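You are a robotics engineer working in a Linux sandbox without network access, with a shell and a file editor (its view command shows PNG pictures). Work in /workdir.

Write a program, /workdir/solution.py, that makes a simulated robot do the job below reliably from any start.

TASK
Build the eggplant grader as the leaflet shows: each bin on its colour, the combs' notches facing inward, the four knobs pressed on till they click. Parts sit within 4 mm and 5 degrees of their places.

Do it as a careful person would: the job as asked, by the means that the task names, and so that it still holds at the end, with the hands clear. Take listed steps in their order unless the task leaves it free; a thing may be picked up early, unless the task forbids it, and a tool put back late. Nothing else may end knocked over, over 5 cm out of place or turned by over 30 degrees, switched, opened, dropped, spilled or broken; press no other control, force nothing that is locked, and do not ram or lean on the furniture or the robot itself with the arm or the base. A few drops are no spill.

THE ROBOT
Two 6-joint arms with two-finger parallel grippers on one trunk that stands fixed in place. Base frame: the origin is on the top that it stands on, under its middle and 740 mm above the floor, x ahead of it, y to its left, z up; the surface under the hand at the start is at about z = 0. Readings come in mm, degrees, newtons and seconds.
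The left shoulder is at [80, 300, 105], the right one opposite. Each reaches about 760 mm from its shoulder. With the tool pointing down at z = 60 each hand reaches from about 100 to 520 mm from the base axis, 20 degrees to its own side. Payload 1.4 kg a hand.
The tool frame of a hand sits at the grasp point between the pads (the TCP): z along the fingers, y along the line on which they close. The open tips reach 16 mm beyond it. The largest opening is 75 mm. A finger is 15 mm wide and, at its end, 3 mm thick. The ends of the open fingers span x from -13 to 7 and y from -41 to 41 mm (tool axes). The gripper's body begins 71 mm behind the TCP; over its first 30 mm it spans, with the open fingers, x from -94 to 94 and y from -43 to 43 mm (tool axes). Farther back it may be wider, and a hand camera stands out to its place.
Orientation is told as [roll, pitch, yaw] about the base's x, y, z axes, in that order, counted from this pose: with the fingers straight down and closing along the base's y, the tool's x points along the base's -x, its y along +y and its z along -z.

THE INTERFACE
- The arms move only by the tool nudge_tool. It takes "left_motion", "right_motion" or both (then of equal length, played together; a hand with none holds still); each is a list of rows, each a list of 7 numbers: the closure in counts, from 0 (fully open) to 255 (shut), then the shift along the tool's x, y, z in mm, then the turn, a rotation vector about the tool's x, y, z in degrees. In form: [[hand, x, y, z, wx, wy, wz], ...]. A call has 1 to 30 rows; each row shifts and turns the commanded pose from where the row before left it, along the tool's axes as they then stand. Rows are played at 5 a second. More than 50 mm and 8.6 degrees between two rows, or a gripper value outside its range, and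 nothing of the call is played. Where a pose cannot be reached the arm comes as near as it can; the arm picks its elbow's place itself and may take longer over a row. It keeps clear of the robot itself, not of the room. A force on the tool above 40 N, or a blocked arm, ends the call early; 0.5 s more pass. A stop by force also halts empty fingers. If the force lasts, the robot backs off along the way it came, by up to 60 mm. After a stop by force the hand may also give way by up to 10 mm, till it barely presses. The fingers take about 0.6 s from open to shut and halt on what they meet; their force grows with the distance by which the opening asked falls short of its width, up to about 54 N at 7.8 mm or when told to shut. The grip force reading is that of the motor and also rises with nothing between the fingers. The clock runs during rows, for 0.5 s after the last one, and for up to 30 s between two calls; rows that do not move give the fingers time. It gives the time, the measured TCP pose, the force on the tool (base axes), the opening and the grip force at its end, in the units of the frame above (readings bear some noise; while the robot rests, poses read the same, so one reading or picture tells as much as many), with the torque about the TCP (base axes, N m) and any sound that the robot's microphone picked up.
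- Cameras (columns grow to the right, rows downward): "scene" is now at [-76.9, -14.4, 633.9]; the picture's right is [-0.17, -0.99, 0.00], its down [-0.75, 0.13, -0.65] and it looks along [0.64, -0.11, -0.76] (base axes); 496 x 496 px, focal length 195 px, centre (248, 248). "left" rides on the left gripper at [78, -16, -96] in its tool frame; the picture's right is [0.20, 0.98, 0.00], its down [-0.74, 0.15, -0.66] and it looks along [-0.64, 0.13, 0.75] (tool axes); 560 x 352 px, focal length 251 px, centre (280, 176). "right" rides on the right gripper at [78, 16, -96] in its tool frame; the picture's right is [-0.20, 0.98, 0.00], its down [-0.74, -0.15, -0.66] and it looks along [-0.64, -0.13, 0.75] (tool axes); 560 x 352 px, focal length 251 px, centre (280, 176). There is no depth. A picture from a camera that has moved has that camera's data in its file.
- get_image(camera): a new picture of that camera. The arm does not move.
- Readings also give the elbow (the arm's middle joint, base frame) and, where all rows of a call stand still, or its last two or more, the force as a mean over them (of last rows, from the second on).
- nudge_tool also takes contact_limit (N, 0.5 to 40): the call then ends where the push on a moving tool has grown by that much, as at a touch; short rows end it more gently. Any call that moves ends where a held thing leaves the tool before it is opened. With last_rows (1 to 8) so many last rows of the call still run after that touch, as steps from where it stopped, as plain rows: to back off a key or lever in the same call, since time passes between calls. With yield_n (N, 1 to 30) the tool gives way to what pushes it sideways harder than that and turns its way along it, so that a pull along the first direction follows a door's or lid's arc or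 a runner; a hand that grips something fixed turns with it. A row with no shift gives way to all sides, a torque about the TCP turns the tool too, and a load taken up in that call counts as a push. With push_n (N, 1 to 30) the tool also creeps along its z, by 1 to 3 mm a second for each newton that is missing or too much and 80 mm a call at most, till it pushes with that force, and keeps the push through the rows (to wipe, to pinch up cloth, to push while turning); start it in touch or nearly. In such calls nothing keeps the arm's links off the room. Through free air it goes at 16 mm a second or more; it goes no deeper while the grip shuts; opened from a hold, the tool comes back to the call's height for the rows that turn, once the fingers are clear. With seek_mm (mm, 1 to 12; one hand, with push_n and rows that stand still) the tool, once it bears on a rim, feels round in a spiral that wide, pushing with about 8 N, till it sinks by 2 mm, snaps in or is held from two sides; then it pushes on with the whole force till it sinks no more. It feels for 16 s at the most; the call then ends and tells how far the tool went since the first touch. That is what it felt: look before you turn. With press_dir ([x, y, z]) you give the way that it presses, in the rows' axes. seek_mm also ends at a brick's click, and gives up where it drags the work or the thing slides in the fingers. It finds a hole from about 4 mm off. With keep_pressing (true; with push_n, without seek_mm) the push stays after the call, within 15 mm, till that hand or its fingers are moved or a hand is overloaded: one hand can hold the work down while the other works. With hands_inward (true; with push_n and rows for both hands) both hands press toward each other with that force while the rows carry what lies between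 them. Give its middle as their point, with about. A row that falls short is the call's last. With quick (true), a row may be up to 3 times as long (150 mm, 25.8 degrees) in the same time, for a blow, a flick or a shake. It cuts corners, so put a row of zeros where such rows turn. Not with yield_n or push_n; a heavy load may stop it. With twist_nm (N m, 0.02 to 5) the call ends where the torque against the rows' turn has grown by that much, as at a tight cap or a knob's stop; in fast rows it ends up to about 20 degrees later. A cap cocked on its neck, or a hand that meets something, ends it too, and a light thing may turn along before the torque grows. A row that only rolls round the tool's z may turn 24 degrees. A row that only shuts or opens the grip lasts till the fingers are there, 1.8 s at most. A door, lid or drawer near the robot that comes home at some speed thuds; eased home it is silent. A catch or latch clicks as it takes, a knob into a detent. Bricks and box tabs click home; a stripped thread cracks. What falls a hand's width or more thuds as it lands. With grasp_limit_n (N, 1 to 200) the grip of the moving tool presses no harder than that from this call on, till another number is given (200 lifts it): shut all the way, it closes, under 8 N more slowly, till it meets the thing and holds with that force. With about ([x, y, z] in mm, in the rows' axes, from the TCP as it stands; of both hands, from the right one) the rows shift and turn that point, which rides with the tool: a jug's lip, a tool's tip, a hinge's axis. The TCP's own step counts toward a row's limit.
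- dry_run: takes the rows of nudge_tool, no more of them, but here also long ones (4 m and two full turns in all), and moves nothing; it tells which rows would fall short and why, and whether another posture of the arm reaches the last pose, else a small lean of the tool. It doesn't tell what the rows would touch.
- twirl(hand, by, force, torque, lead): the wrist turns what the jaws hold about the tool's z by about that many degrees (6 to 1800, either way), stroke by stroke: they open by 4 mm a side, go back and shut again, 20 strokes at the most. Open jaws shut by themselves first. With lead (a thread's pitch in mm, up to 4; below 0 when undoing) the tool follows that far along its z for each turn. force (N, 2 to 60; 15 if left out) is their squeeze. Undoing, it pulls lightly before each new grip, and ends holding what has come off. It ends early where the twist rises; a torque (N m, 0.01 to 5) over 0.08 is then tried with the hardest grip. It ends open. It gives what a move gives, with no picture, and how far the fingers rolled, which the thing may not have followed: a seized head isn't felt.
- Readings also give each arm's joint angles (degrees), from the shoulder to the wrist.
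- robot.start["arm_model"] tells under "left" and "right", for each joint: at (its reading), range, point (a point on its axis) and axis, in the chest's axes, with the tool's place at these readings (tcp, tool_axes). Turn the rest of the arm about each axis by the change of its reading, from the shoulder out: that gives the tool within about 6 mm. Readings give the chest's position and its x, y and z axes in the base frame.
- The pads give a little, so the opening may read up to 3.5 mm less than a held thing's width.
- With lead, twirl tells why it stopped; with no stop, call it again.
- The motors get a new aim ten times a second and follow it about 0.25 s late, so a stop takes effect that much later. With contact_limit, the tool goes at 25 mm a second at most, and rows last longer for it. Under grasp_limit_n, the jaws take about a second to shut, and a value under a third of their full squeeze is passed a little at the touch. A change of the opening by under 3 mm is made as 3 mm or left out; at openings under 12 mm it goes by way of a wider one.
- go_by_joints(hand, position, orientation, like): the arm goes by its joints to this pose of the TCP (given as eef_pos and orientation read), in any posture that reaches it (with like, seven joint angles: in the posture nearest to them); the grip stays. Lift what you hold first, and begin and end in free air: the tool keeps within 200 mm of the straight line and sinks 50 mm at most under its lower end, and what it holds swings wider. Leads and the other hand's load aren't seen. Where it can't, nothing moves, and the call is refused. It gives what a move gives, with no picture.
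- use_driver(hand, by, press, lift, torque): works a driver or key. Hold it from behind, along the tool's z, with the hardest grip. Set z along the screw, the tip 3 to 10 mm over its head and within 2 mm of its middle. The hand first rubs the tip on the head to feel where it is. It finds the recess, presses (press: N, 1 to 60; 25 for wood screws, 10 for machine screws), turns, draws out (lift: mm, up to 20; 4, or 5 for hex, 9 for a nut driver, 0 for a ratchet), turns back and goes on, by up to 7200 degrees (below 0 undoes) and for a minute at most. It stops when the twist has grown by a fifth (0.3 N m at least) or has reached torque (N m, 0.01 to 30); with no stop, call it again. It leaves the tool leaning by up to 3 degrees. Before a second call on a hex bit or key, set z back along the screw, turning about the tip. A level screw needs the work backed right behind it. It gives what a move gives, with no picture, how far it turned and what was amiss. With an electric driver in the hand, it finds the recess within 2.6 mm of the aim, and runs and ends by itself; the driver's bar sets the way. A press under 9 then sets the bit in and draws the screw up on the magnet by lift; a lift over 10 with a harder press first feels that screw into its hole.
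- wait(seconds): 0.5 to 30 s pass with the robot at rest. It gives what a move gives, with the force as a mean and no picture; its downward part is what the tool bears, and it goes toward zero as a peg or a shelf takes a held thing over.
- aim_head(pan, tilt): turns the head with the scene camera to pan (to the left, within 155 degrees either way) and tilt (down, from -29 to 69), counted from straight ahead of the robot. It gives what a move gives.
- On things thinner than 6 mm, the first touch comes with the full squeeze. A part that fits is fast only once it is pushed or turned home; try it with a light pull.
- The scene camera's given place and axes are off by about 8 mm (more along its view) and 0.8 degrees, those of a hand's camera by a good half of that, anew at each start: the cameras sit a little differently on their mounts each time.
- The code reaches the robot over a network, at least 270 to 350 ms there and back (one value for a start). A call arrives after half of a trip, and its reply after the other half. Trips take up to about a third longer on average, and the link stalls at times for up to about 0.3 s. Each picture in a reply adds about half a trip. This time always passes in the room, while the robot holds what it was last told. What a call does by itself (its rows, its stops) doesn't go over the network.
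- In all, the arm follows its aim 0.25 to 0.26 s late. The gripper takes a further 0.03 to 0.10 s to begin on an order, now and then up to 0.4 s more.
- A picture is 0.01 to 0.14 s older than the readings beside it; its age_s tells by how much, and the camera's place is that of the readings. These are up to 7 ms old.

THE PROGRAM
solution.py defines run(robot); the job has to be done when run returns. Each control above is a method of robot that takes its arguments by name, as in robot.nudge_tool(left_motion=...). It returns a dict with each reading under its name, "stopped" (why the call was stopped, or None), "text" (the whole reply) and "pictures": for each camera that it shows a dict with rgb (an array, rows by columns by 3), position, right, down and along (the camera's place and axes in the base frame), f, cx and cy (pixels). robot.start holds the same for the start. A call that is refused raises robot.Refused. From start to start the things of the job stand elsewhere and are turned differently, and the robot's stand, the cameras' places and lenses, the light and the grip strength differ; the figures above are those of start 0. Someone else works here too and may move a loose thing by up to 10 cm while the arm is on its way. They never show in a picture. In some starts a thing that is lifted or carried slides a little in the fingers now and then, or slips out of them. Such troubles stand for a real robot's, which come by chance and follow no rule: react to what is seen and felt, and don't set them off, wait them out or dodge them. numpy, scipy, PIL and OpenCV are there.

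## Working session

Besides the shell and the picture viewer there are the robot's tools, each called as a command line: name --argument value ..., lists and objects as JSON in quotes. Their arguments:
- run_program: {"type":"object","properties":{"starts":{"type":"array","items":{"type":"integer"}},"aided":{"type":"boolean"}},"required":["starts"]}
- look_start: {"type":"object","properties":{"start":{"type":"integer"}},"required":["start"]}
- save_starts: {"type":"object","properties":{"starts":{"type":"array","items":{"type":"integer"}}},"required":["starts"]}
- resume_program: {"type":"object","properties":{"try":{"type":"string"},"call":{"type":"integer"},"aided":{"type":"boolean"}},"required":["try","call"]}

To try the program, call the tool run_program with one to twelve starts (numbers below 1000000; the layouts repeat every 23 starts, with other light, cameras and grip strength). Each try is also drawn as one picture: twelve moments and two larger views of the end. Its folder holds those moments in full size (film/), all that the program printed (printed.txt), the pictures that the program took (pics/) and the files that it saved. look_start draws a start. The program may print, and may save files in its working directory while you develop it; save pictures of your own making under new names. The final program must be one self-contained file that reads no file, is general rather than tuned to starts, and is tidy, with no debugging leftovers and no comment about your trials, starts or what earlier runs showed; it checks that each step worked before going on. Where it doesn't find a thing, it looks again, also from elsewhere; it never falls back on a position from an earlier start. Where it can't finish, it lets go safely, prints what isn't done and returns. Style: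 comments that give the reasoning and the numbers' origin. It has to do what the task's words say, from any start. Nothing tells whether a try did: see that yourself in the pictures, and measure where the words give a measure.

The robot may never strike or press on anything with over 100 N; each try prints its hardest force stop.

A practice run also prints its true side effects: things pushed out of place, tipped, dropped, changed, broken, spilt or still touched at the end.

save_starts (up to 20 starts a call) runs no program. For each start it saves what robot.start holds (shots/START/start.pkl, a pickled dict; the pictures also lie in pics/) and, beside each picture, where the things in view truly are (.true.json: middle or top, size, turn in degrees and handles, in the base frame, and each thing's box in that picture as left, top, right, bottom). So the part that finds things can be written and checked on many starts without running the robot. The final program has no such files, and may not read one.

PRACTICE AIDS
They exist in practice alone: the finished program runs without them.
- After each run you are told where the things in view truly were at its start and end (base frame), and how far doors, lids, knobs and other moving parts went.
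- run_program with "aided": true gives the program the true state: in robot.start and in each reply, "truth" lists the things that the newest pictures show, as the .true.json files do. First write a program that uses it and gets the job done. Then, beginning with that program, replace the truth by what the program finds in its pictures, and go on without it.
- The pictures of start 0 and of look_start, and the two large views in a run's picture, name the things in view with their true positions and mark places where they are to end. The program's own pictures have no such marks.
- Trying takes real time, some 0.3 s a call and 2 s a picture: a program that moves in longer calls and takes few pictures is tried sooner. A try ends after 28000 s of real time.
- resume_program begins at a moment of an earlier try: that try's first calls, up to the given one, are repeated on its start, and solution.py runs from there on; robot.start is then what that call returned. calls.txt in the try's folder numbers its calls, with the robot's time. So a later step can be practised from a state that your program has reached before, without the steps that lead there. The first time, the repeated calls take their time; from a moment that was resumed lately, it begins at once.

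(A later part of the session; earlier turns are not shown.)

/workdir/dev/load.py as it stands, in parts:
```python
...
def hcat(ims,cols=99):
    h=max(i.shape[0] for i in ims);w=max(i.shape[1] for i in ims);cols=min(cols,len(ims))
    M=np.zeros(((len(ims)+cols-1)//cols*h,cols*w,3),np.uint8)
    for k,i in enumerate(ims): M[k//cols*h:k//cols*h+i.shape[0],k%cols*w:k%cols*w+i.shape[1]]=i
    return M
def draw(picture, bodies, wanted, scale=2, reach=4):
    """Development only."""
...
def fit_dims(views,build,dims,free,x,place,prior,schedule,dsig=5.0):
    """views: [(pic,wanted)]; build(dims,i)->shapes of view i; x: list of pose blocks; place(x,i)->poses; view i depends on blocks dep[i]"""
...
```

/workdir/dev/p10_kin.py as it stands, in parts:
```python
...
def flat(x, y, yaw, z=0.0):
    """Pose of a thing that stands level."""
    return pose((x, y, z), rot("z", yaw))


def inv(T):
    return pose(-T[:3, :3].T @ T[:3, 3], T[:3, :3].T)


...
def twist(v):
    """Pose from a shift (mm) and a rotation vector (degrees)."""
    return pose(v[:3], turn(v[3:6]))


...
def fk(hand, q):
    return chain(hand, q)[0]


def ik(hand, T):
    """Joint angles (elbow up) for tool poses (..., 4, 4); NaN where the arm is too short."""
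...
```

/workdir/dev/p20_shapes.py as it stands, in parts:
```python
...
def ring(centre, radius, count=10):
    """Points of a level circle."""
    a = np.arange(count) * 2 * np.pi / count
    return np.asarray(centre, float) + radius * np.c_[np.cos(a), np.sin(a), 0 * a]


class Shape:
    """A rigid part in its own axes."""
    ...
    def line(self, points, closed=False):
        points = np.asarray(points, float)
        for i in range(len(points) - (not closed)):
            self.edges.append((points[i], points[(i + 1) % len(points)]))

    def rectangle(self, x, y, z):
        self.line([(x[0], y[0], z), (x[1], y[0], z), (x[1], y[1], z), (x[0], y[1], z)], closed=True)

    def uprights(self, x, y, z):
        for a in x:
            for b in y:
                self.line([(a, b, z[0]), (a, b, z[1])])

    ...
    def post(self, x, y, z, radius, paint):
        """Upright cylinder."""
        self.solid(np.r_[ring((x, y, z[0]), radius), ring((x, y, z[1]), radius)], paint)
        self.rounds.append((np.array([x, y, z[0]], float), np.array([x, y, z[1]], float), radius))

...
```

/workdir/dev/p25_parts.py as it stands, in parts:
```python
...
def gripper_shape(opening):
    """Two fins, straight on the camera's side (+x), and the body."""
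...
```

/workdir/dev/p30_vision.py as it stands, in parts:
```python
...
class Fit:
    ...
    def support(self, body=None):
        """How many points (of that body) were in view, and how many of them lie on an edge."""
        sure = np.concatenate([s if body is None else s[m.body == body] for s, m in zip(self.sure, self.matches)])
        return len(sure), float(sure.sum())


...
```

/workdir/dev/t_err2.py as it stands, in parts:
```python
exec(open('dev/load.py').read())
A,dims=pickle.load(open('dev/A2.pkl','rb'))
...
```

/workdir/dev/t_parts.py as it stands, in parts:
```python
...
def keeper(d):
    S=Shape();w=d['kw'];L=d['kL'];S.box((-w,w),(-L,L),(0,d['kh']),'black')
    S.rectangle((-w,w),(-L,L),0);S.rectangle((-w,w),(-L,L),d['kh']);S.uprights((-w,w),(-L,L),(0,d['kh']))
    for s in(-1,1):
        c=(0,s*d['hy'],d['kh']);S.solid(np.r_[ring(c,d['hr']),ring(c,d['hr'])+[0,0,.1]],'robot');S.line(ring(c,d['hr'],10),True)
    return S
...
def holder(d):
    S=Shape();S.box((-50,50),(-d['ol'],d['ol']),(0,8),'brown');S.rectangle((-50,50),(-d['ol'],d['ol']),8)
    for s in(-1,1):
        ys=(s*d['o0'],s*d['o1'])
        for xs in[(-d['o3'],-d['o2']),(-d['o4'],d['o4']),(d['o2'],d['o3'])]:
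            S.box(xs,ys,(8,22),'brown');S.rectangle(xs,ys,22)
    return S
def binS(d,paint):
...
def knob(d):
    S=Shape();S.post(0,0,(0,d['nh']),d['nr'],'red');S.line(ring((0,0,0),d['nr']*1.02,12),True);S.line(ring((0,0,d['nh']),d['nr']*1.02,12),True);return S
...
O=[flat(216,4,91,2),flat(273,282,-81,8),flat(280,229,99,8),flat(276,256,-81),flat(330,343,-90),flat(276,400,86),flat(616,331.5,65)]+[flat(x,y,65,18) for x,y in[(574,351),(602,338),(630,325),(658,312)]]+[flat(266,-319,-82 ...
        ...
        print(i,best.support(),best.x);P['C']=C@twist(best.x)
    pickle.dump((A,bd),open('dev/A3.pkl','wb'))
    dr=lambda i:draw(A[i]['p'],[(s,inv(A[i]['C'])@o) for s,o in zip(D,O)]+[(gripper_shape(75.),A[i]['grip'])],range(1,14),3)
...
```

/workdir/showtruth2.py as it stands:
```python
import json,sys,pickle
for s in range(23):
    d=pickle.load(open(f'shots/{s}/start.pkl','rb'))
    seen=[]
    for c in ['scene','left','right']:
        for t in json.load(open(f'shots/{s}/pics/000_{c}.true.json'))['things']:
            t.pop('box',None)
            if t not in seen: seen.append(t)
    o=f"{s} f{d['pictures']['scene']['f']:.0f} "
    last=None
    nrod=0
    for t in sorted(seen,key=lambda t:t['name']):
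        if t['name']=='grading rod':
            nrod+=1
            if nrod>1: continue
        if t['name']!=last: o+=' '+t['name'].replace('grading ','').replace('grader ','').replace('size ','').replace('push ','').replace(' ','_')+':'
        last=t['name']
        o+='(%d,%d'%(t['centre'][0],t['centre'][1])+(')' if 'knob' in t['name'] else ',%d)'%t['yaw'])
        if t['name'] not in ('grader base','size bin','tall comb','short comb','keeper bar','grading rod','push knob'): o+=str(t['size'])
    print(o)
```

```bash
cd /workdir && python showtruth2.py; cat shots/0/pics/000_scene.true.json | head -60; ls shots/0/pics pics start0/pics
```

```text
0 f195  base:(340,-113,-90) rod:(522,238,176) keeper_bar:(291,252,-93)(228,321,79) knob:(490,-319)(240,-563)(489,-131) short_comb:(302,125,-82) bin:(221,-436,83)(313,-337,-99)(372,-554,-86)(535,-525,28) tall_comb:(294,179,-82)
1 f257  base:(327,-106,-96) rod:(552,236,-168) keeper_bar:(248,239,-102)(272,367,-131) knob:(501,-262)(625,-425)(502,-119) short_comb:(277,109,-90) bin:(245,-436,-83)(315,-338,-88)(156,-586,-20)(416,-444,-90) tall_comb:(277,163,-90)
2 f203  comb_holder:(303,146,-87)[100.0, 180.0, 22.0] base:(313,-98,-94) rod:(548,238,173) keeper_bar:(349,231,-86)(306,357,38) knob:(465,-348)(410,-324) short_comb:(304,119,-87) bin:(441,-473,-4)(213,-344,-81)(313,-545,172)(611,-484,21) tall_comb:(302,173,-87)
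3 f212  base:(363,-64,-89) rod:(507,316,165) keeper_bar:(247,330,-95)(402,375,-6) knob:(471,-329)(474,-268)(507,-175) short_comb:(330,160,-87) bin:(210,-381,-77)(318,-284,-86)(272,-534,79)(625,-414,130) tall_comb:(327,214,-87)
4 f208  base:(335,-107,-95) rod:(519,234,-177) keeper_bar:(280,255,-83)(295,385,-70) knob:(312,-424)(420,-539)(509,-188) short_comb:(339,131,-83) bin:(202,-417,-103)(301,-325,-89)(295,-506,-91)(585,-515,-154) tall_comb:(333,185,-83)
5 f189  base:(349,-101,-91) rod:(518,220,-173) keeper_bar:(339,343,70)(344,259,83) knob:(434,-378)(457,-310)(178,-66) short_comb:(320,133,-89) bin:(286,-411,-87)(278,-311,-90)(539,-557,-156)(261,-539,103) tall_comb:(319,187,-89)
6 f201  base:(309,-105,-89) rod:(497,284,164) keeper_bar:(328,234,-90)(335,369,-151) knob:(213,-535)(461,-41)(493,-228) short_comb:(311,115,-85) bin:(254,-433,-81)(215,-327,79)(466,-570,-151)(525,-433,-90) tall_comb:(306,169,-85)
7 f196  base:(341,-21,-88) rod:(498,325,-167) keeper_bar:(295,330,-83)(163,451,-122) knob:(461,-272)(363,-381)(416,-237) short_comb:(295,209,-87) bin:(242,-351,-90)(209,-273,89)(115,-482,-79)(478,-429,-100) tall_comb:(292,263,-87)
8 f253  base:(305,-102,-90) rod:(453,220,180) keeper_bar:(304,251,-84)(314,366,-78) knob:(369,-361)(384,-419)(409,-575) short_comb:(283,128,-83) bin:(218,-404,-87)(249,-318,-90)(317,-588,-3)(498,-463,-107) tall_comb:(276,182,-83)
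9 f186  base:(216,4,91) rod:(574,351,155) keeper_bar:(330,343,-90)(276,400,86) knob:(446,64)(383,65)(460,-264) short_comb:(280,229,-81) bin:(266,-319,-82)(282,-214,-87)(226,-468,118)(527,-414,154) tall_comb:(273,282,-81)
10 f233  base:(355,-102,-90) rod:(528,223,-168) keeper_bar:(313,231,-87)(295,338,86) knob:(204,-45)(501,-280)(510,-23) short_comb:(323,112,-83) bin:(295,-412,-89)(300,-336,-91)(524,-525,-101)(178,-558,-158) tall_comb:(317,166,-83)
11 f228  base:(320,-112,-156) rod:(542,248,175) keeper_bar:(225,248,-85)(323,329,-93) knob:(420,-504)(463,-365)(424,-328) short_comb:(309,109,-98) bin:(291,-403,-92)(300,-327,-90)(249,-570,-19)(574,-487,-84) tall_comb:(316,163,-98)
12 f189  base:(306,-101,-82) rod:(545,251,172) keeper_bar:(341,222,-93)(382,354,111) knob:(510,-352)(474,-60)(497,-511) short_comb:(330,116,-90) bin:(192,-431,-107)(256,-332,-91)(220,-579,124)(608,-486,-86) tall_comb:(330,170,-90)
13 f242  base:(353,-108,-84) rod:(523,262,176) keeper_bar:(228,260,-84)(285,382,54) knob:(544,-423)(386,-492)(474,-530) short_comb:(340,117,-81) bin:(248,-426,-95)(303,-338,-94)(220,-579,-149)(418,-425,-87) tall_comb:(332,170,-81)
14 f201  base:(355,-102,-90) rod:(506,224,-177) keeper_bar:(241,224,-85)(338,334,89) knob:(359,-427)(419,-320)(458,-382) short_comb:(336,102,-90) bin:(224,-416,-86)(290,-325,-83)(186,-545,49)(471,-458,-86) tall_comb:(336,156,-90)
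15 f188  base:(392,-107,-86) rod:(523,265,157) keeper_bar:(242,283,-84)(245,409,112) knob:(453,-348)(393,-413)(626,-398) short_comb:(239,140,-71) bin:(114,-478,-38)(278,-357,-101)(283,-512,27)(496,-523,-157) tall_comb:(222,191,-71)
16 f214  base:(355,-102,-90) rod:(501,226,-179) keeper_bar:(359,224,-93)(264,353,-36) knob:(397,-306)(562,-405)(492,-292) short_comb:(344,108,-86) bin:(300,-426,-90)(262,-332,-89)(289,-558,149)(529,-517,-180) tall_comb:(340,162,-86)
17 f217  base:(354,-98,-89) rod:(543,215,-154) keeper_bar:(316,373,-93)(259,319,-86) knob:(428,-414)(439,-339)(481,-565) short_comb:(264,106,-91) bin:(246,-459,93)(276,-366,-87)(308,-585,118)(536,-448,-92) tall_comb:(265,160,-91)
18 f238  base:(355,-102,-90) rod:(527,266,167) keeper_bar:(106,153,-88)(256,292,-117) knob:(504,-231)(132,-198)(424,-377) short_comb:(332,112,-94) bin:(270,-414,-91)(319,-311,-90)(266,-557,36)(473,-525,150) tall_comb:(336,166,-94)
19 f214  base:(339,-81,-90) rod:(484,271,-175) keeper_bar:(336,241,-85)(344,373,50) knob:(497,-189)(382,-429)(499,-85) short_comb:(304,129,-92) bin:(244,-442,-100)(372,-342,-101)(411,-582,-131)(553,-451,96) tall_comb:(306,183,-92)
20 f200  base:(355,-102,-90) rod:(534,276,157) keeper_bar:(342,247,-87)(303,372,35) knob:(509,-252)(446,-520)(142,-204) short_comb:(305,129,-84) bin:(286,-410,-97)(362,-321,-88)(182,-565,68)(560,-459,70) tall_comb:(299,182,-84)
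21 f238  base:(355,-102,-90) rod:(536,233,-167) keeper_bar:(229,355,-49)(387,356,152) knob:(202,-79)(517,-76)(126,-127) short_comb:(308,154,-91) bin:(269,-403,-89)(321,-318,-91)(385,-548,6)(542,-491,71) tall_comb:(309,208,-91)
22 f254  base:(328,-86,-91) rod:(521,242,-164) keeper_bar:(348,390,100)(287,309,-102) knob:(471,-296)(382,-395)(377,-446) short_comb:(300,157,-113) bin:(236,-415,-78)(256,-315,-90)(258,-566,-25)(561,-488,157) tall_comb:(322,207,-113)
{"time_s": 0.0, "things": [{"name": "grader base", "centre": [340.0, -113.0, 16.0], "size": [326.0, 228.0, 32.0], "yaw": -90.0, "tilt": 0, "foot_top_z": [0.0, 32.0], "box": [213, 237, 307, 300]}, {"name": "size bin", "centre": [221.0, -436.0, 20.0], "size": [56.0, 151.0, 40.0], "yaw": 83.0, "tilt": 0, "foot_top_z": [0.0, 40.0], "box": [359, 279, 369, 300]}, {"name": "size bin", "centre": [313.0, -337.0, 20.0], "size": [56.0, 151.0, 40.0], "yaw": -99.0, "tilt": 0, "foot_top_z": [0.0, 40.0], "box": [303, 244, 328, 281]}, {"name": "size bin", "centre": [372.0, -554.0, 20.0], "size": [56.0, 151.0, 40.0], "yaw": -86.0, "tilt": 0, "foot_top_z": [0.0, 40.0], "box": [366, 247, 378, 261]}, {"name": "size bin", "centre": [535.0, -525.0, 20.0], "size": [56.0, 151.0, 40.0], "yaw": 28.0, "tilt": 0, "foot_top_z": [0.0, 40.0], "box": [320, 213, 331, 231]}, {"name": "tall comb", "centre": [294.0, 179.0, 72.0], "size": [16.0, 208.0, 128.0], "yaw": -82.0, "tilt": 0, "foot_top_z": [8.0, 137.0], "box": [166, 245, 184, 315]}, {"name": "keeper bar", "centre": [291.0, 252.0, 7.0], "size": [16.0, 208.0, 14.0], "yaw": -93.0, "tilt": 0, "foot_top_z": [0.0, 14.0], "box": [149, 266, 166, 321]}, {"name": "short comb", "centre": [302.0, 125.0, 60.0], "size": [16.0, 208.0, 104.0], "yaw": -82.0, "tilt": 0, "foot_top_z": [8.0, 112.0], "box": [184, 246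, 201, 310]}, {"name": "keeper bar", "centre": [228.0, 321.0, 7.0], "size": [16.0, 208.0, 14.0], "yaw": 79.0, "tilt": 0, "foot_top_z": [0.0, 14.0], "box": [124, 283, 149, 333]}, {"name": "grading rod", "centre": [522.0, 238.0, 18.0], "size": [10.0, 10.0, 286.0], "yaw": 176.0, "tilt": 90, "foot_top_z": [12.0, 24.0], "box": [133, 238, 202, 245]}, {"name": "grading rod", "centre": [553.0, 236.0, 18.0], "size": [10.0, 10.0, 286.0], "yaw": 176.0, "tilt": 90, "foot_top_z": [12.0, 24.0], "box": [135, 232, 202, 239]}, {"name": "grading rod", "centre": [584.0, 234.0, 18.0], "size": [10.0, 10.0, 286.0], "yaw": 176.0, "tilt": 90, "foot_top_z": [12.0, 24.0], "box": [142, 227, 203, 234]}, {"name": "grading rod", "centre": [615.0, 232.0, 18.0], "size": [10.0, 10.0, 286.0], "yaw": 176.0, "tilt": 90, "foot_top_z": [12.0, 24.0], "box": [145, 223, 203, 229]}, {"name": "push knob", "centre": [490.0, -319.0, 9.0], "size": [19.0, 19.0, 18.0], "yaw": 126.0, "tilt": 0, "foot_top_z": [0.0, 19.0]}, {"name": "push knob", "centre": [240.0, -563.0, 9.0], "size": [19.0, 19.0, 18.0], "yaw": 131.0, "tilt": 0, "foot_top_z": [0.0, 19.0], "box": [374, 269, 381, 275]}, {"name": "push knob", "centre": [489.0, -131.0, 9.0], "size": [19.0, 19.0, 18.0], "yaw": 65.0, "tilt": 0, "foot_top_z": [0.0, 19.0]}]}pics:

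shots/0/pics:
000_left.json
000_left.png
000_left.true.json
000_right.json
000_right.png
000_right.true.json
000_scene.json
000_scene.png
000_scene.true.json

start0/pics:
000_left.json
000_left.png
000_right.json
000_right.png
000_scene.json
000_scene.png
```

View /workdir/start0/pics/000_scene.png

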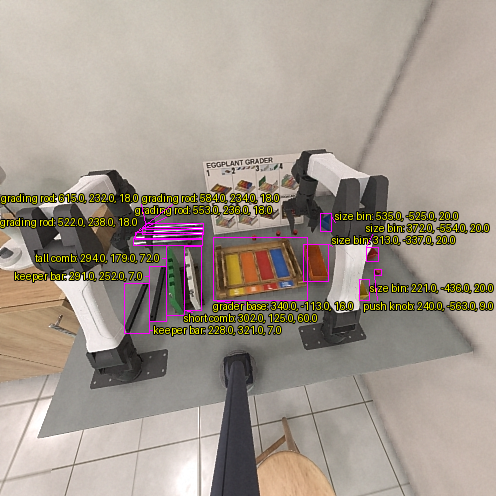

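```bash
cd /workdir && cat > dev/t_show.py <<'E'
exec(open('dev/load.py').read())
A,bd=pickle.load(open('dev/A3.pkl','rb'))
idx=list(map(int,sys.argv[3:]));sc=float(sys.argv[2])
ims=[]
for i in idx:
    im=cv2.resize(A[i]['p'].rgb[...,::-1].astype(np.uint8),None,fx=sc,fy=sc,interpolation=cv2.INTER_CUBIC)
    cv2.putText(im,str(i),(5,20),0,0.7,(0,255,255),2);ims.append(im)
cv2.imwrite('v/a.png',hcat(ims,int(sys.argv[1])))
E
python dev/t_show.py 3 1.1 59 60 61 62 63 64 65 66 67 68 69 70; python - <<'E'
import json,glob
t=json.load(open('/workdir/shots/2/pics/000_scene.true.json'))
for x in t['things']: print(x)
E
```

```text
{'name': 'grader base', 'centre': [313.0, -98.0, 16.0], 'size': [326.0, 228.0, 32.0], 'yaw': -94.0, 'tilt': 0, 'foot_top_z': [0.0, 32.0], 'box': [213, 263, 311, 324]}
{'name': 'size bin', 'centre': [441.0, -473.0, 20.0], 'size': [56.0, 151.0, 40.0], 'yaw': -4.0, 'tilt': 0, 'foot_top_z': [0.0, 40.0], 'box': [324, 248, 342, 264]}
{'name': 'size bin', 'centre': [213.0, -344.0, 20.0], 'size': [56.0, 151.0, 40.0], 'yaw': -81.0, 'tilt': 0, 'foot_top_z': [0.0, 40.0], 'box': [318, 286, 342, 324]}
{'name': 'size bin', 'centre': [313.0, -545.0, 20.0], 'size': [56.0, 151.0, 40.0], 'yaw': 172.0, 'tilt': 0, 'foot_top_z': [0.0, 40.0], 'box': [374, 270, 402, 288]}
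{'name': 'size bin', 'centre': [611.0, -484.0, 20.0], 'size': [56.0, 151.0, 40.0], 'yaw': 21.0, 'tilt': 0, 'foot_top_z': [0.0, 40.0], 'box': [315, 219, 343, 238]}
{'name': 'tall comb', 'centre': [302.0, 173.0, 72.0], 'size': [16.0, 208.0, 128.0], 'yaw': -87.0, 'tilt': 0, 'foot_top_z': [8.0, 137.0], 'box': [171, 257, 188, 330]}
{'name': 'keeper bar', 'centre': [349.0, 231.0, 7.0], 'size': [16.0, 208.0, 14.0], 'yaw': -86.0, 'tilt': 0, 'foot_top_z': [0.0, 14.0], 'box': [164, 268, 175, 319]}
{'name': 'short comb', 'centre': [304.0, 119.0, 60.0], 'size': [16.0, 208.0, 104.0], 'yaw': -87.0, 'tilt': 0, 'foot_top_z': [8.0, 112.0], 'box': [192, 260, 202, 328]}
{'name': 'keeper bar', 'centre': [306.0, 357.0, 7.0], 'size': [16.0, 208.0, 14.0], 'yaw': 38.0, 'tilt': 0, 'foot_top_z': [0.0, 14.0], 'box': [108, 285, 160, 321]}
{'name': 'grading rod', 'centre': [548.0, 238.0, 18.0], 'size': [10.0, 10.0, 286.0], 'yaw': 173.0, 'tilt': 90, 'foot_top_z': [12.0, 24.0], 'box': [141, 248, 208, 252]}
{'name': 'grading rod', 'centre': [579.0, 234.0, 18.0], 'size': [10.0, 10.0, 286.0], 'yaw': 173.0, 'tilt': 90, 'foot_top_z': [12.0, 24.0], 'box': [148, 243, 209, 247]}
{'name': 'grading rod', 'centre': [610.0, 230.0, 18.0], 'size': [10.0, 10.0, 286.0], 'yaw': 173.0, 'tilt': 90, 'foot_top_z': [12.0, 24.0], 'box': [149, 239, 210, 242]}
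{'name': 'grading rod', 'centre': [640.0, 226.0, 18.0], 'size': [10.0, 10.0, 286.0], 'yaw': 173.0, 'tilt': 90, 'foot_top_z': [12.0, 24.0], 'box': [161, 234, 211, 237]}
{'name': 'push knob', 'centre': [465.0, -348.0, 9.0], 'size': [19.0, 19.0, 18.0], 'yaw': 174.0, 'tilt': 0, 'foot_top_z': [0.0, 19.0]}
{'name': 'push knob', 'centre': [410.0, -324.0, 9.0], 'size': [19.0, 19.0, 18.0], 'yaw': -148.0, 'tilt': 0, 'foot_top_z': [0.0, 19.0]}
{'name': 'comb holder', 'centre': [303.0, 146.0, 11.0], 'size': [100.0, 180.0, 22.0], 'yaw': -87.0, 'tilt': 0, 'foot_top_z': [0.0, 22.0], 'box': [175, 278, 207, 328]}
```

View /workdir/v/a.png

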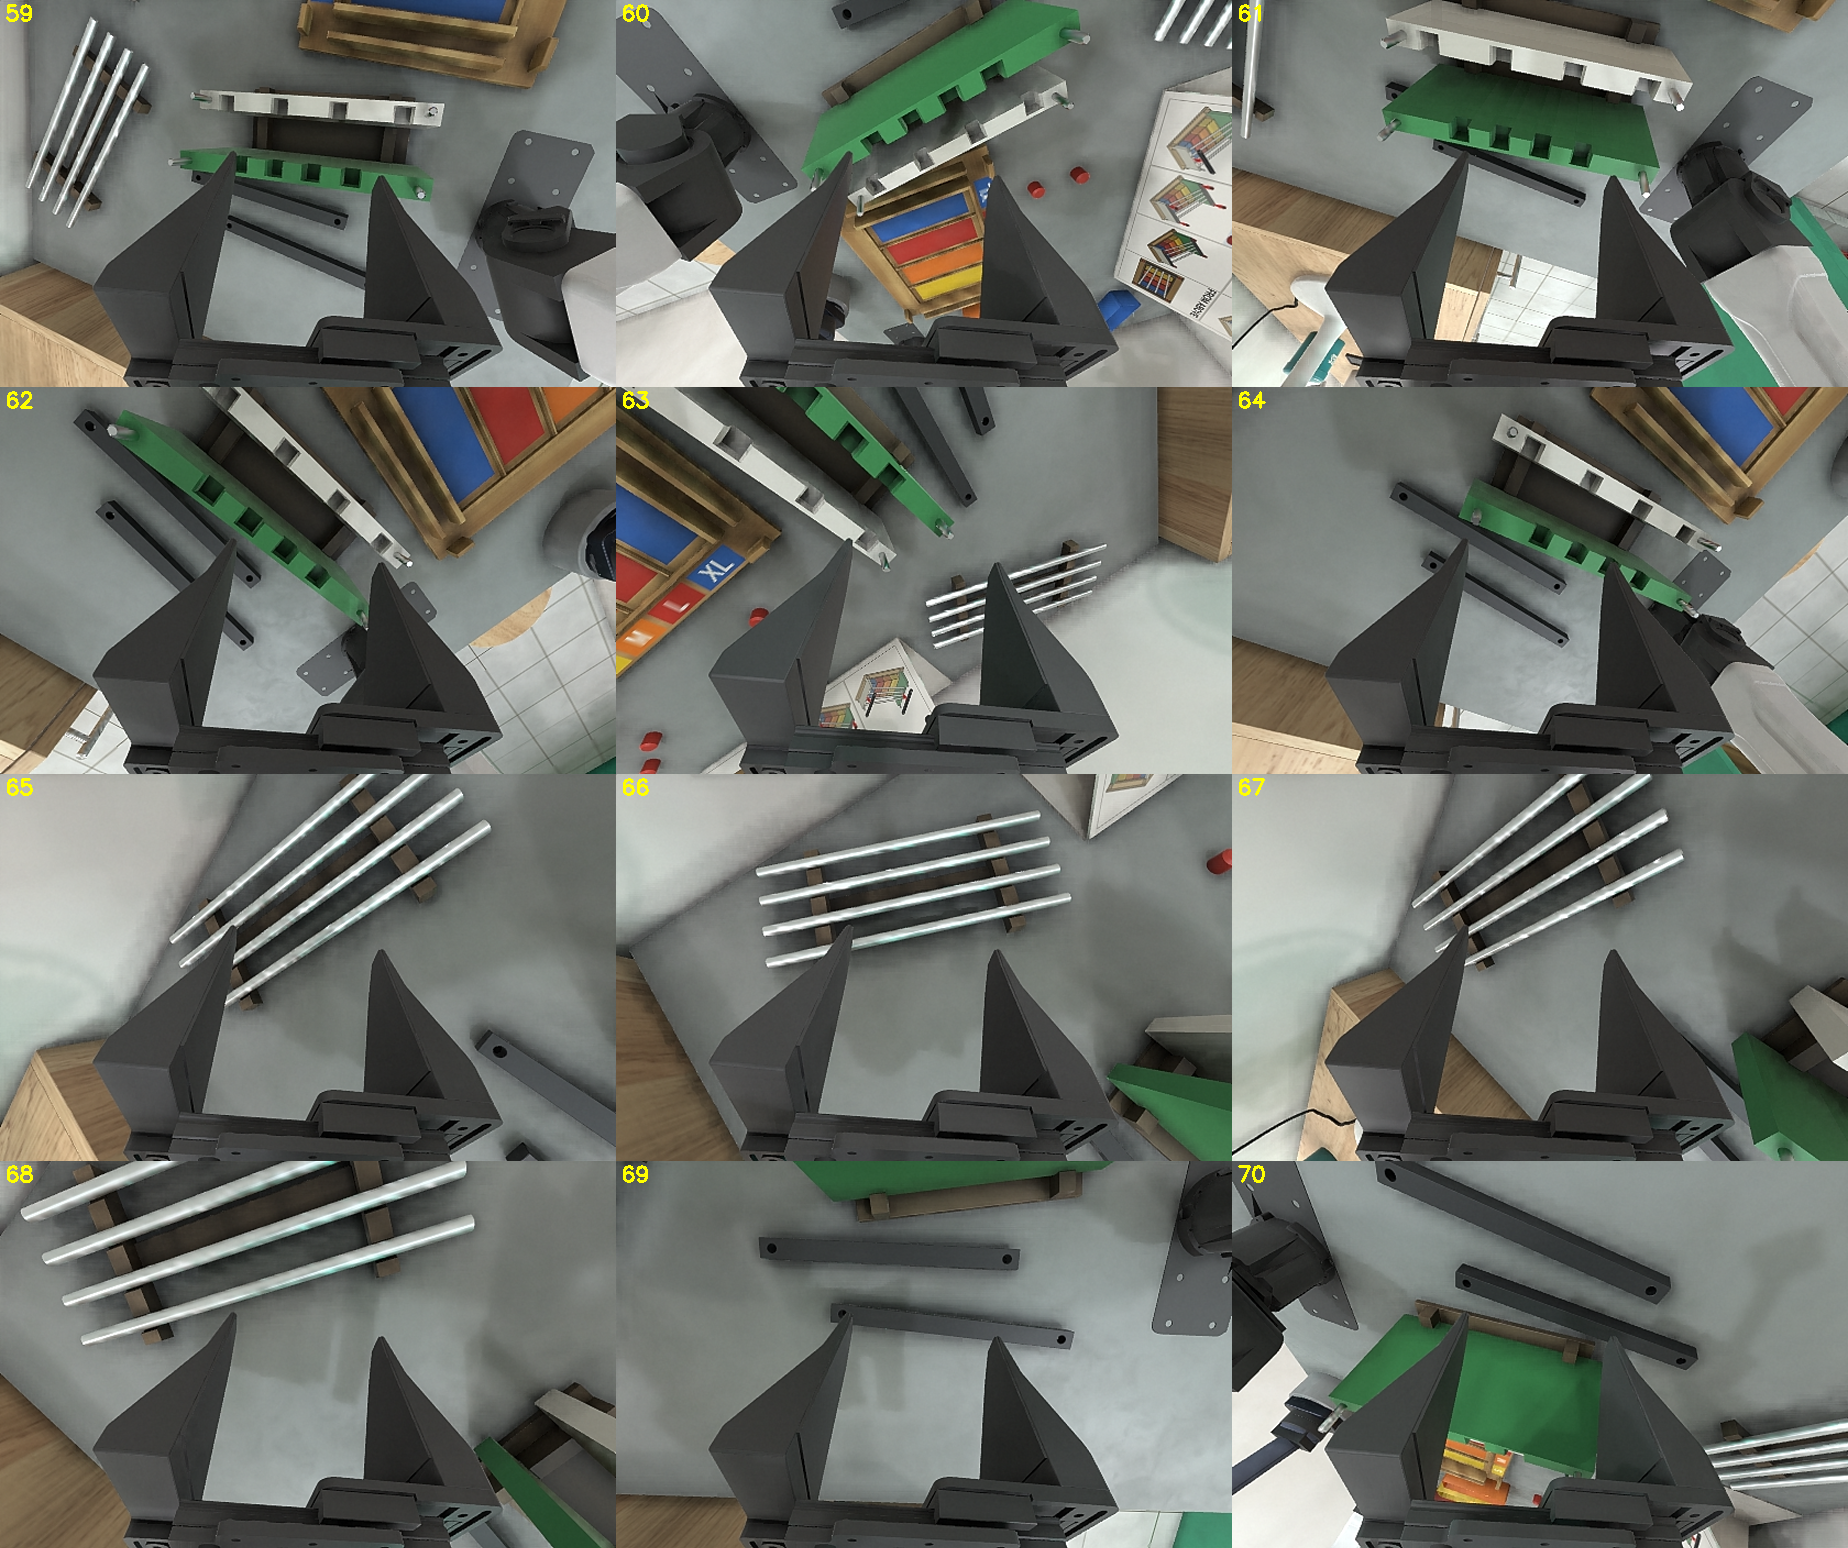

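```bash
cd /workdir && cat > dev/t_parts2.py <<'E'
import sys
sys.argv=sys.argv[:1]
exec(open('dev/t_parts.py').read())
A,bd=pickle.load(open('dev/A3.pkl','rb'))
def comb(d,k,paint):
    S=Shape();H=d[k+'H'];b=d['pb'];z=H-d['ph'];L=d['L'];t=d['t']
    P=[(-d[k+'2'],d[k+'w2']/2),(-d[k+'1'],d[k+'w1']/2),(d[k+'1'],d[k+'w1']/2),(d[k+'2'],d[k+'w2']/2)]
    S.box((-t,t),(-L,L),(0,z),paint);S.box((-t,b),(-L,L),(z,H),paint)
    cuts=[-L]+[y+s*w for y,w in P for s in(-1,1)]+[L]
    for i in range(0,10,2):
        S.box((b,t),cuts[i:i+2],(z,H),paint);S.line([(t,cuts[i],H),(t,cuts[i+1],H)])
    S.line([(t,-L,H),(-t,-L,H),(-t,L,H),(t,L,H)]);S.uprights((-t,t),(-L,L),(0,H));S.rectangle((-t,t),(-L,L),0)
    for y,w in P:
        S.line([(t,y-w,H),(b,y-w,H),(b,y+w,H),(t,y+w,H)]);S.line([(t,y-w,H),(t,y-w,z),(t,y+w,z),(t,y+w,H)])
    for s in(-1,1):
        S.post(0,s*d['py'],(H,H+d['pl']),d['pr'],'steel');S.line(ring((0,s*d['py'],H+d['pl']),d['pr']*.7,6),True)
    return S
dims.update(tw1=14,tw2=14,sw1=14,sw2=14)
G=[A[i] for i in [59,60,61,62,63,64,69,70]]
views=[(P['p'],[0,1,2,4,5]) for P in G]
n=len(G)
def objs(x):
    o=list(O)
    for k,j in enumerate([1,2,4,5]): o[j]=O[j]@flat(*x[3*k:3*k+3])
    return o[:6]
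def place(x):
    o=objs(x[6*n:]);return [[inv(P['C']@twist(v))@t for t in o]+[P['grip']] for P,v in zip(G,x[:6*n].reshape(-1,6))]
prior=lambda x:np.r_[(x[:6*n].reshape(-1,6)/[10,10,10,4,4,4]).ravel(),x[6*n:]/np.tile([1.5,1.5,.7],4)]
def build(d): return [[Bs,comb(d,'t','green'),comb(d,'s','white'),holder(d),keeper(d),keeper(d),gripper_shape(75.)]]*n
x=np.zeros(6*n+12)
for it in range(3):
    dims,x=fit_dims(views,build,dims,'tH sH t1 t2 s1 s2 tw1 tw2 sw1 sw2 pb ph t py pr pl kw kL kh hy hr'.split(),x,place,prior,NEAR)
print(x[6*n:])
PP=place(x);sh=build(dims)[0]
dr=lambda i:draw(G[i]['p'],list(zip(sh,PP[i])),[1,2,4,5],4)
cv2.imwrite('v/a.png',hcat([dr(2)[0:800,500:1800],dr(3)[0:900,200:1500]],1))
E
python dev/t_parts2.py
```

```text
pts 5189 sure 0.85 rms 0.34 tH=105.28(0.17) sH=80.33(0.18) t1=15.41(0.11) t2=45.98(0.12) s1=24.93(0.11) s2=76.32(0.15) tw1=12.76(0.23) tw2=12.61(0.23) sw1=12.85(0.21) sw2=13.43(0.29) pb=-4.81(0.08) ph=12.37(0.27) t=8.05(0.02) py=94.61(0.10) pr=2.70(0.06) pl=22.70(0.17) kw=8.06(0.03) kL=104.18(0.14) kh=13.23(0.13) hy=94.33(0.12) hr=3.55(0.06)
pts 5191 sure 0.86 rms 0.34 tH=105.43(0.18) sH=80.58(0.18) t1=15.38(0.11) t2=46.12(0.12) s1=24.89(0.11) s2=75.89(0.15) tw1=12.87(0.23) tw2=12.78(0.23) sw1=12.83(0.21) sw2=12.97(0.28) pb=-4.74(0.08) ph=12.35(0.27) t=8.06(0.02) py=94.85(0.10) pr=2.51(0.06) pl=22.05(0.17) kw=8.02(0.03) kL=104.17(0.14) kh=13.30(0.13) hy=94.35(0.12) hr=3.56(0.06)
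pts 5183 sure 0.86 rms 0.34 tH=105.40(0.18) sH=80.56(0.18) t1=15.43(0.11) t2=46.16(0.12) s1=24.90(0.11) s2=76.21(0.15) tw1=13.00(0.23) tw2=12.85(0.23) sw1=12.93(0.21) sw2=12.73(0.29) pb=-4.74(0.08) ph=12.35(0.27) t=8.06(0.02) py=95.06(0.10) pr=2.46(0.06) pl=21.97(0.17) kw=8.01(0.03) kL=104.15(0.14) kh=13.31(0.13) hy=94.35(0.12) hr=3.56(0.06)
[-1.35  0.37 -0.1   0.64  0.45 -0.18 -1.17 -0.43  0.13  0.83  1.19 -0.1 ]
```

View /workdir/v/a.png

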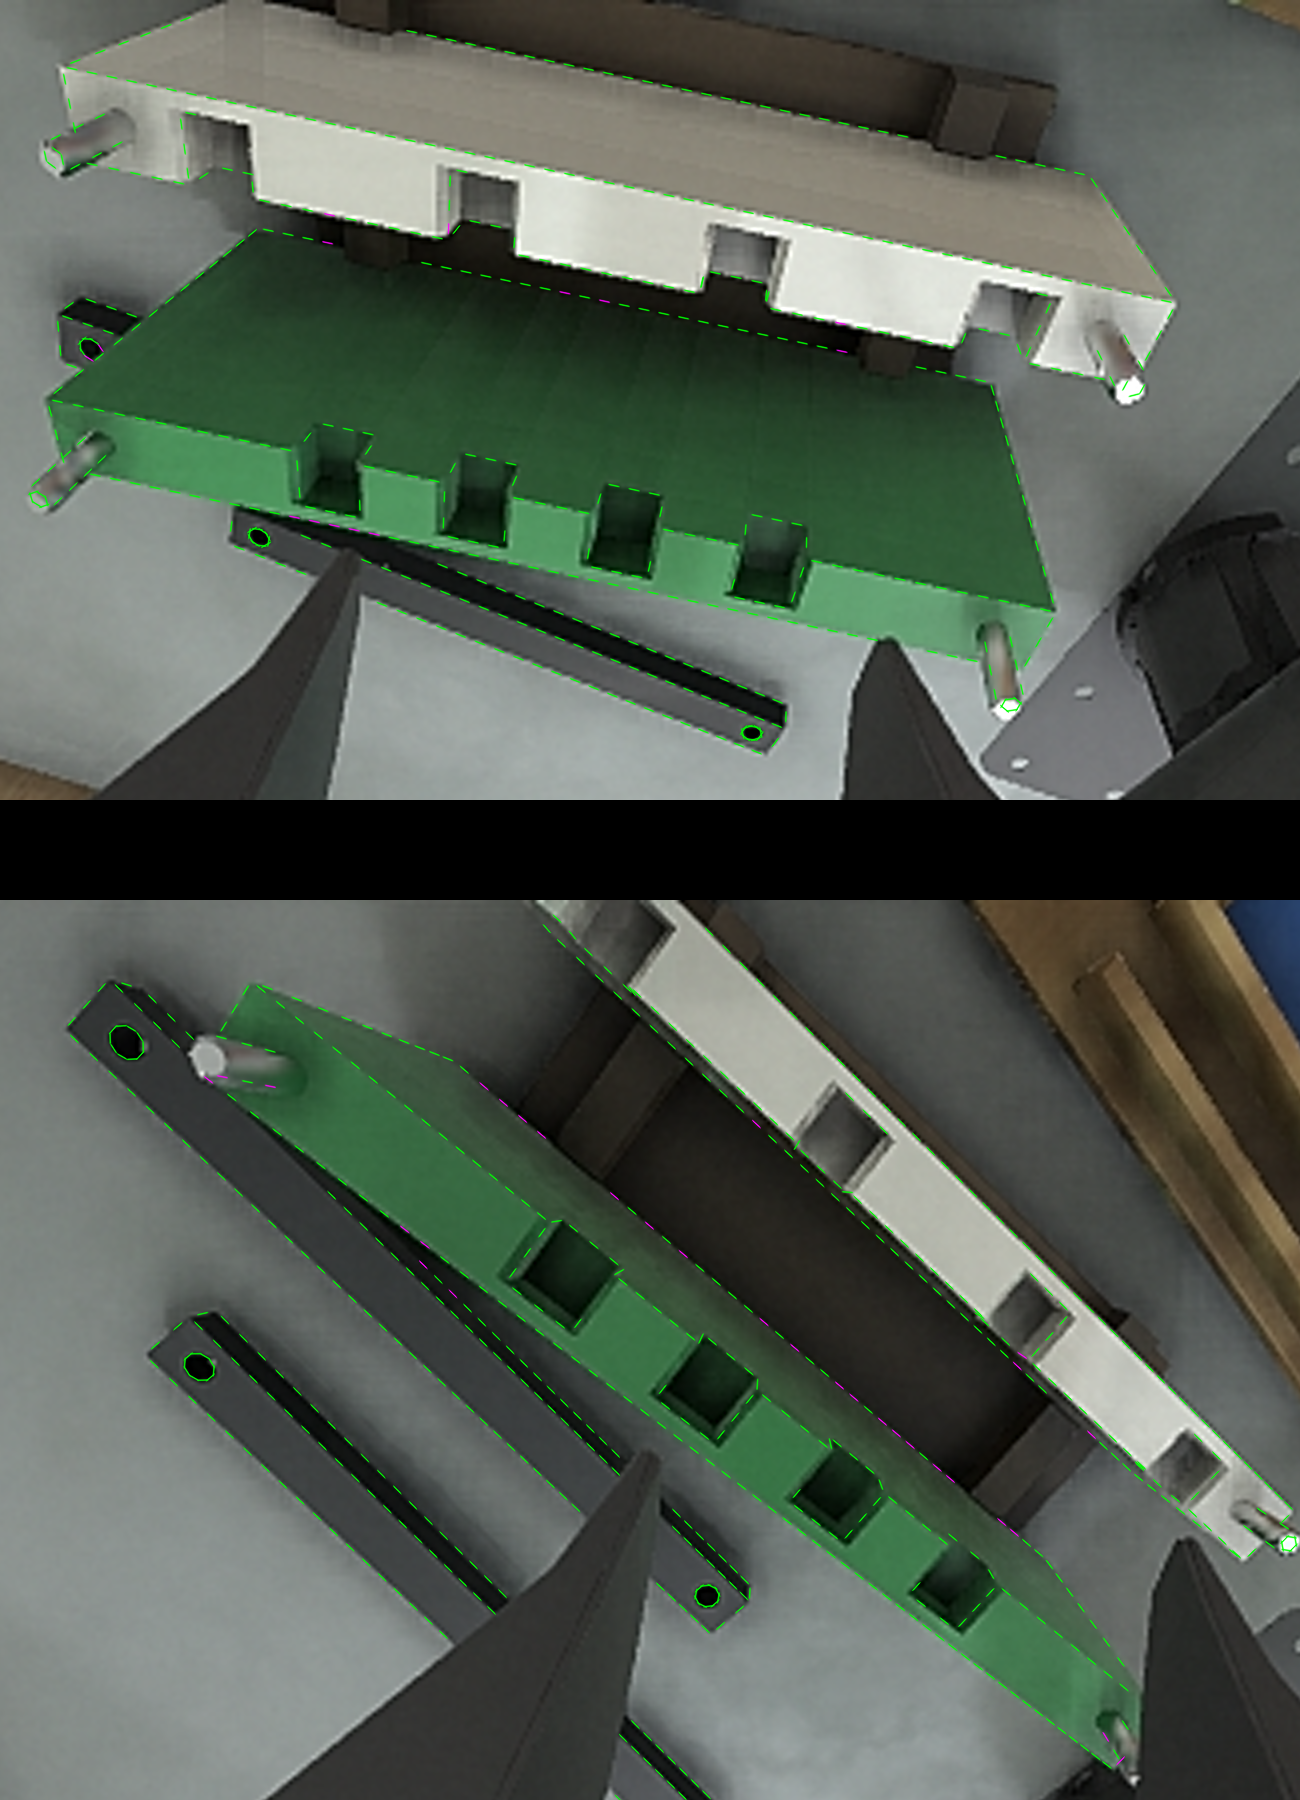

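```bash
cd /workdir
python dev/t_show.py 3 1.1 71 81 82 83 84 85 86 79 77
```

```text
(no output)
```

View /workdir/v/a.png

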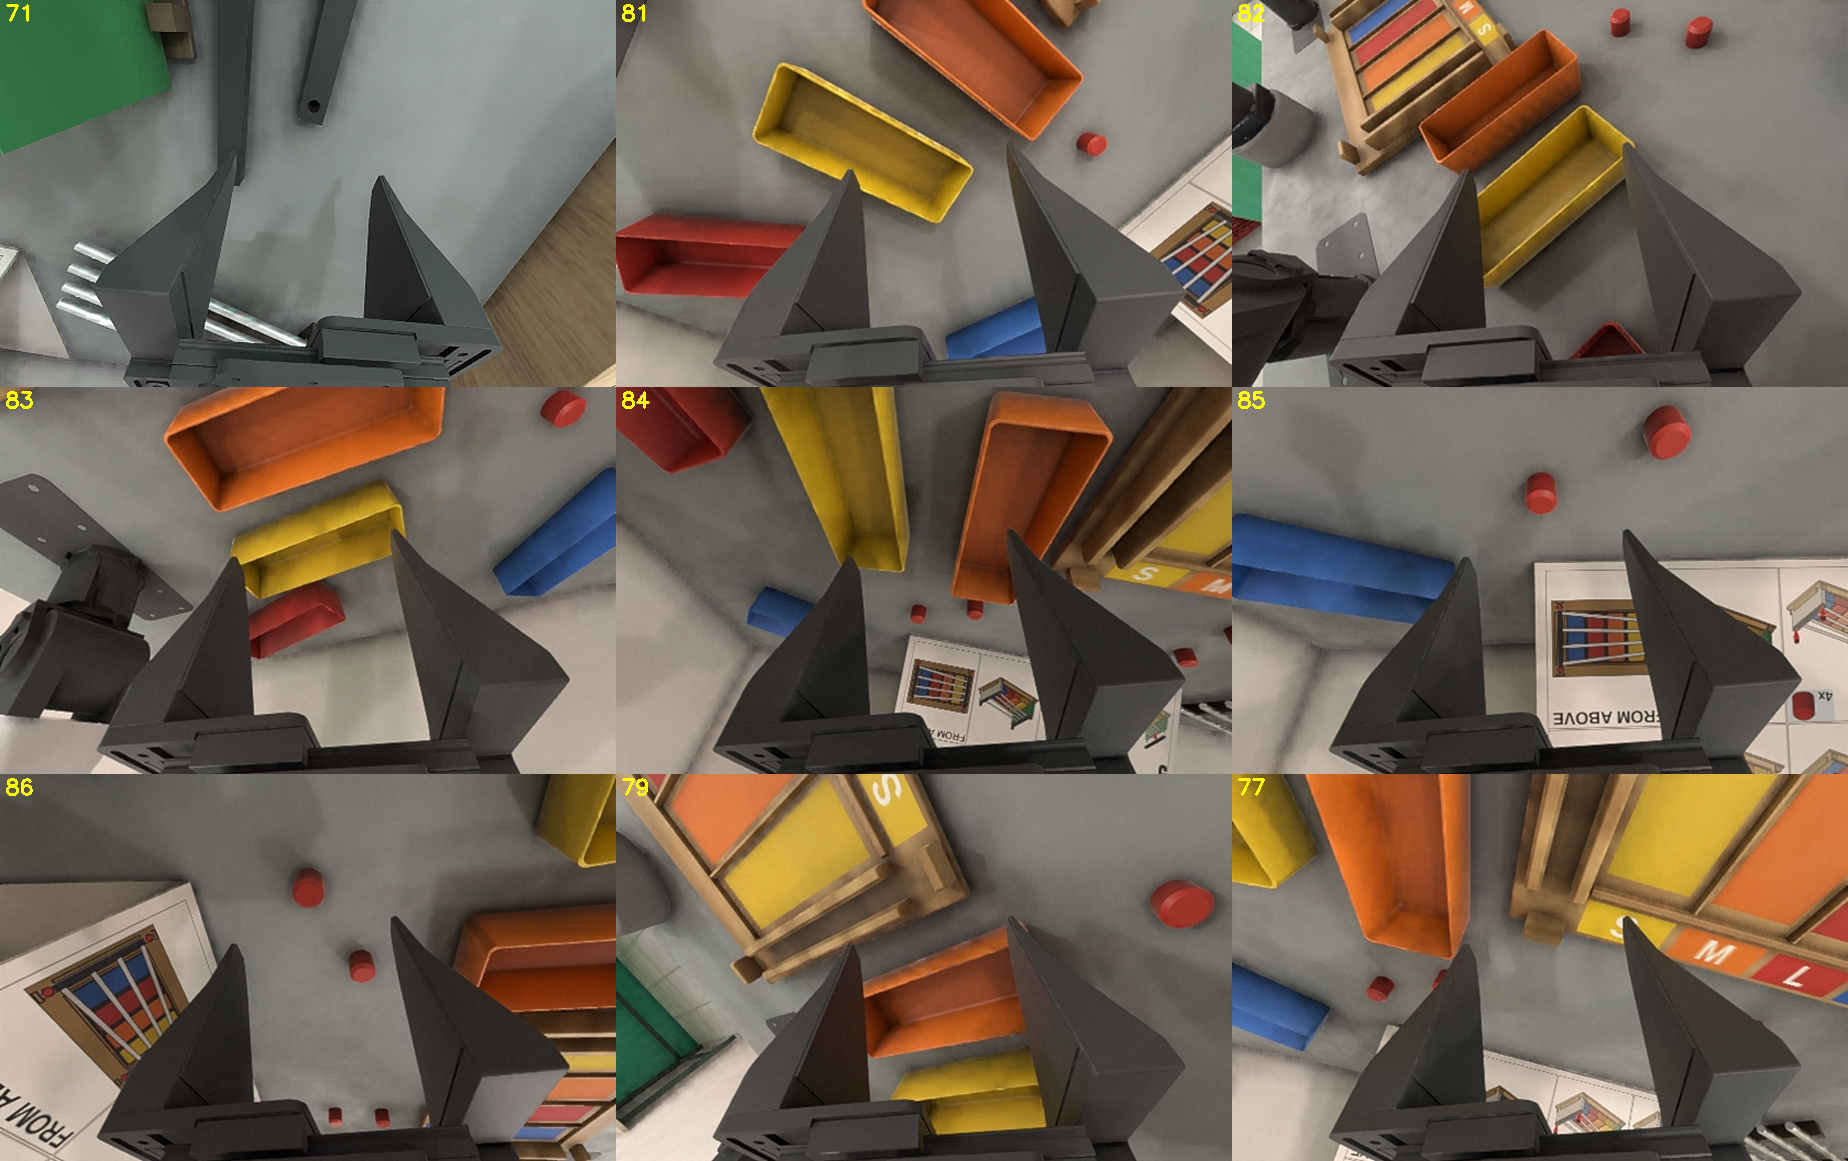

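```bash
cd /workdir && cat > dev/t_parts3.py <<'E'
import sys
sys.argv=sys.argv[:1]
exec(open('dev/t_parts.py').read())
A,bd=pickle.load(open('dev/A3.pkl','rb'))
rng=np.random.default_rng(0)
def camfit(P,sh,ob,want,n=8):
    h=P['cam'];q=ik(h,P['p'].camera@inv(CAMERA_MOUNT[h]))
    C=fk(h,q+([2.3,4.3,-3.3,5,-.9,1.9] if h=='left' else [-.5,-.44,.75,-.74,0,3.6]))@inv(P['grip'])
    best=None
    for t in range(n):
        F=Fit([(P['p'],sh+[gripper_shape(75.)],want)],lambda x:[[inv(C@twist(x))@o for o in ob]+[P['grip']]],rng.normal(size=6)*[8,8,8,2,2,2]*(t>0),lambda x:x/[12,12,12,3,3,3],WIDE)
        if best is None or F.support()[1]>best.support()[1]: best=F
    print(best.support(),best.x);P['C']=C@twist(best.x)
G=[A[i] for i in [81,82,83,84,79,77,85,86]];n=len(G)
def sh(d): return [Bs,binS(d,'yellow'),binS(d,'orange'),knob(d),knob(d),binS(d,'red'),binS(d,'blue')]
OB=[O[0]]+O[11:]+[flat(226,-468,118),flat(527,-414,154)]
for P in G: camfit(P,sh(dims),OB,[0,1,2,3,4,5,6],3)
views=[(P['p'],[0,1,2,3,4,5,6]) for P in G]
def objs(x): return [OB[0]]+[o@flat(*v) for o,v in zip(OB[1:],x.reshape(-1,3))]
def place(x):
    o=objs(x[6*n:]);return [[inv(P['C']@twist(v))@t for t in o]+[P['grip']] for P,v in zip(G,x[:6*n].reshape(-1,6))]
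prior=lambda x:np.r_[(x[:6*n].reshape(-1,6)/[10,10,10,4,4,4]).ravel(),x[6*n:]/np.tile([1.,1.,.7],6)]
def build(d): return [sh(d)+[gripper_shape(75.)]]*n
x=np.zeros(6*n+18)
for it in range(3):
    dims,x=fit_dims(views,build,dims,'bw bl bw0 bl0 bH bt nr nh'.split(),x,place,prior,NEAR)
print(x[6*n:])
PP=place(x);s=build(dims)[0]
dr=lambda i:draw(G[i]['p'],list(zip(s,PP[i])),[1,2,3,4,5,6],3)
cv2.imwrite('v/a.png',hcat([dr(0)[0:700,300:1500],dr(6)[0:700,0:1400]],1))
E
python dev/t_parts3.py
```

```text
(550, 381.99295418837346) [-0.49  2.78 -0.52 -0.05  1.11  0.36]
(767, 565.3527259044341) [ 4.92  1.37 -5.99  1.18  1.1  -0.72]
(556, 400.56711530138654) [-1.01  2.07  0.11  0.15  0.05 -0.37]
(1008, 571.3680934271747) [-1.46  3.67 -2.57 -0.05  0.22 -1.1 ]
(724, 555.9544735959214) [ 2.22  1.16 -2.17  0.1   0.15 -0.86]
(1116, 873.3557176958316) [-3.44 -2.17 -0.15 -0.16  0.61 -0.04]
(220, 185.65571747346036) [-15.93  -4.22 -14.79  -0.66   5.88  -0.53]
(295, 117.03852387144711) [-22.78  25.69   3.53   7.39   7.84  -0.23]
pts 5240 sure 0.69 rms 0.51 bw=28.05(0.04) bl=75.11(0.10) bw0=25.19(0.07) bl0=71.76(0.20) bH=39.95(0.07) bt=1.19(0.04) nr=9.46(0.06) nh=16.00(0.18)
pts 5436 sure 0.74 rms 0.48 bw=27.90(0.03) bl=75.16(0.09) bw0=25.86(0.05) bl0=73.20(0.15) bH=39.75(0.06) bt=0.09(0.03) nr=9.30(0.05) nh=15.69(0.16)
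pts 5400 sure 0.76 rms 0.45 bw=27.85(0.03) bl=75.51(0.09) bw0=25.93(0.05) bl0=74.09(0.14) bH=39.79(0.06) bt=0.00(0.03) nr=9.43(0.05) nh=15.47(0.15)
[ 1.17  0.78  0.19  0.21  0.9  -0.02  1.82 -0.06  0.   15.4  -0.53  0.03 -2.74  0.97  0.7  -4.34  0.29 -0.08]
```

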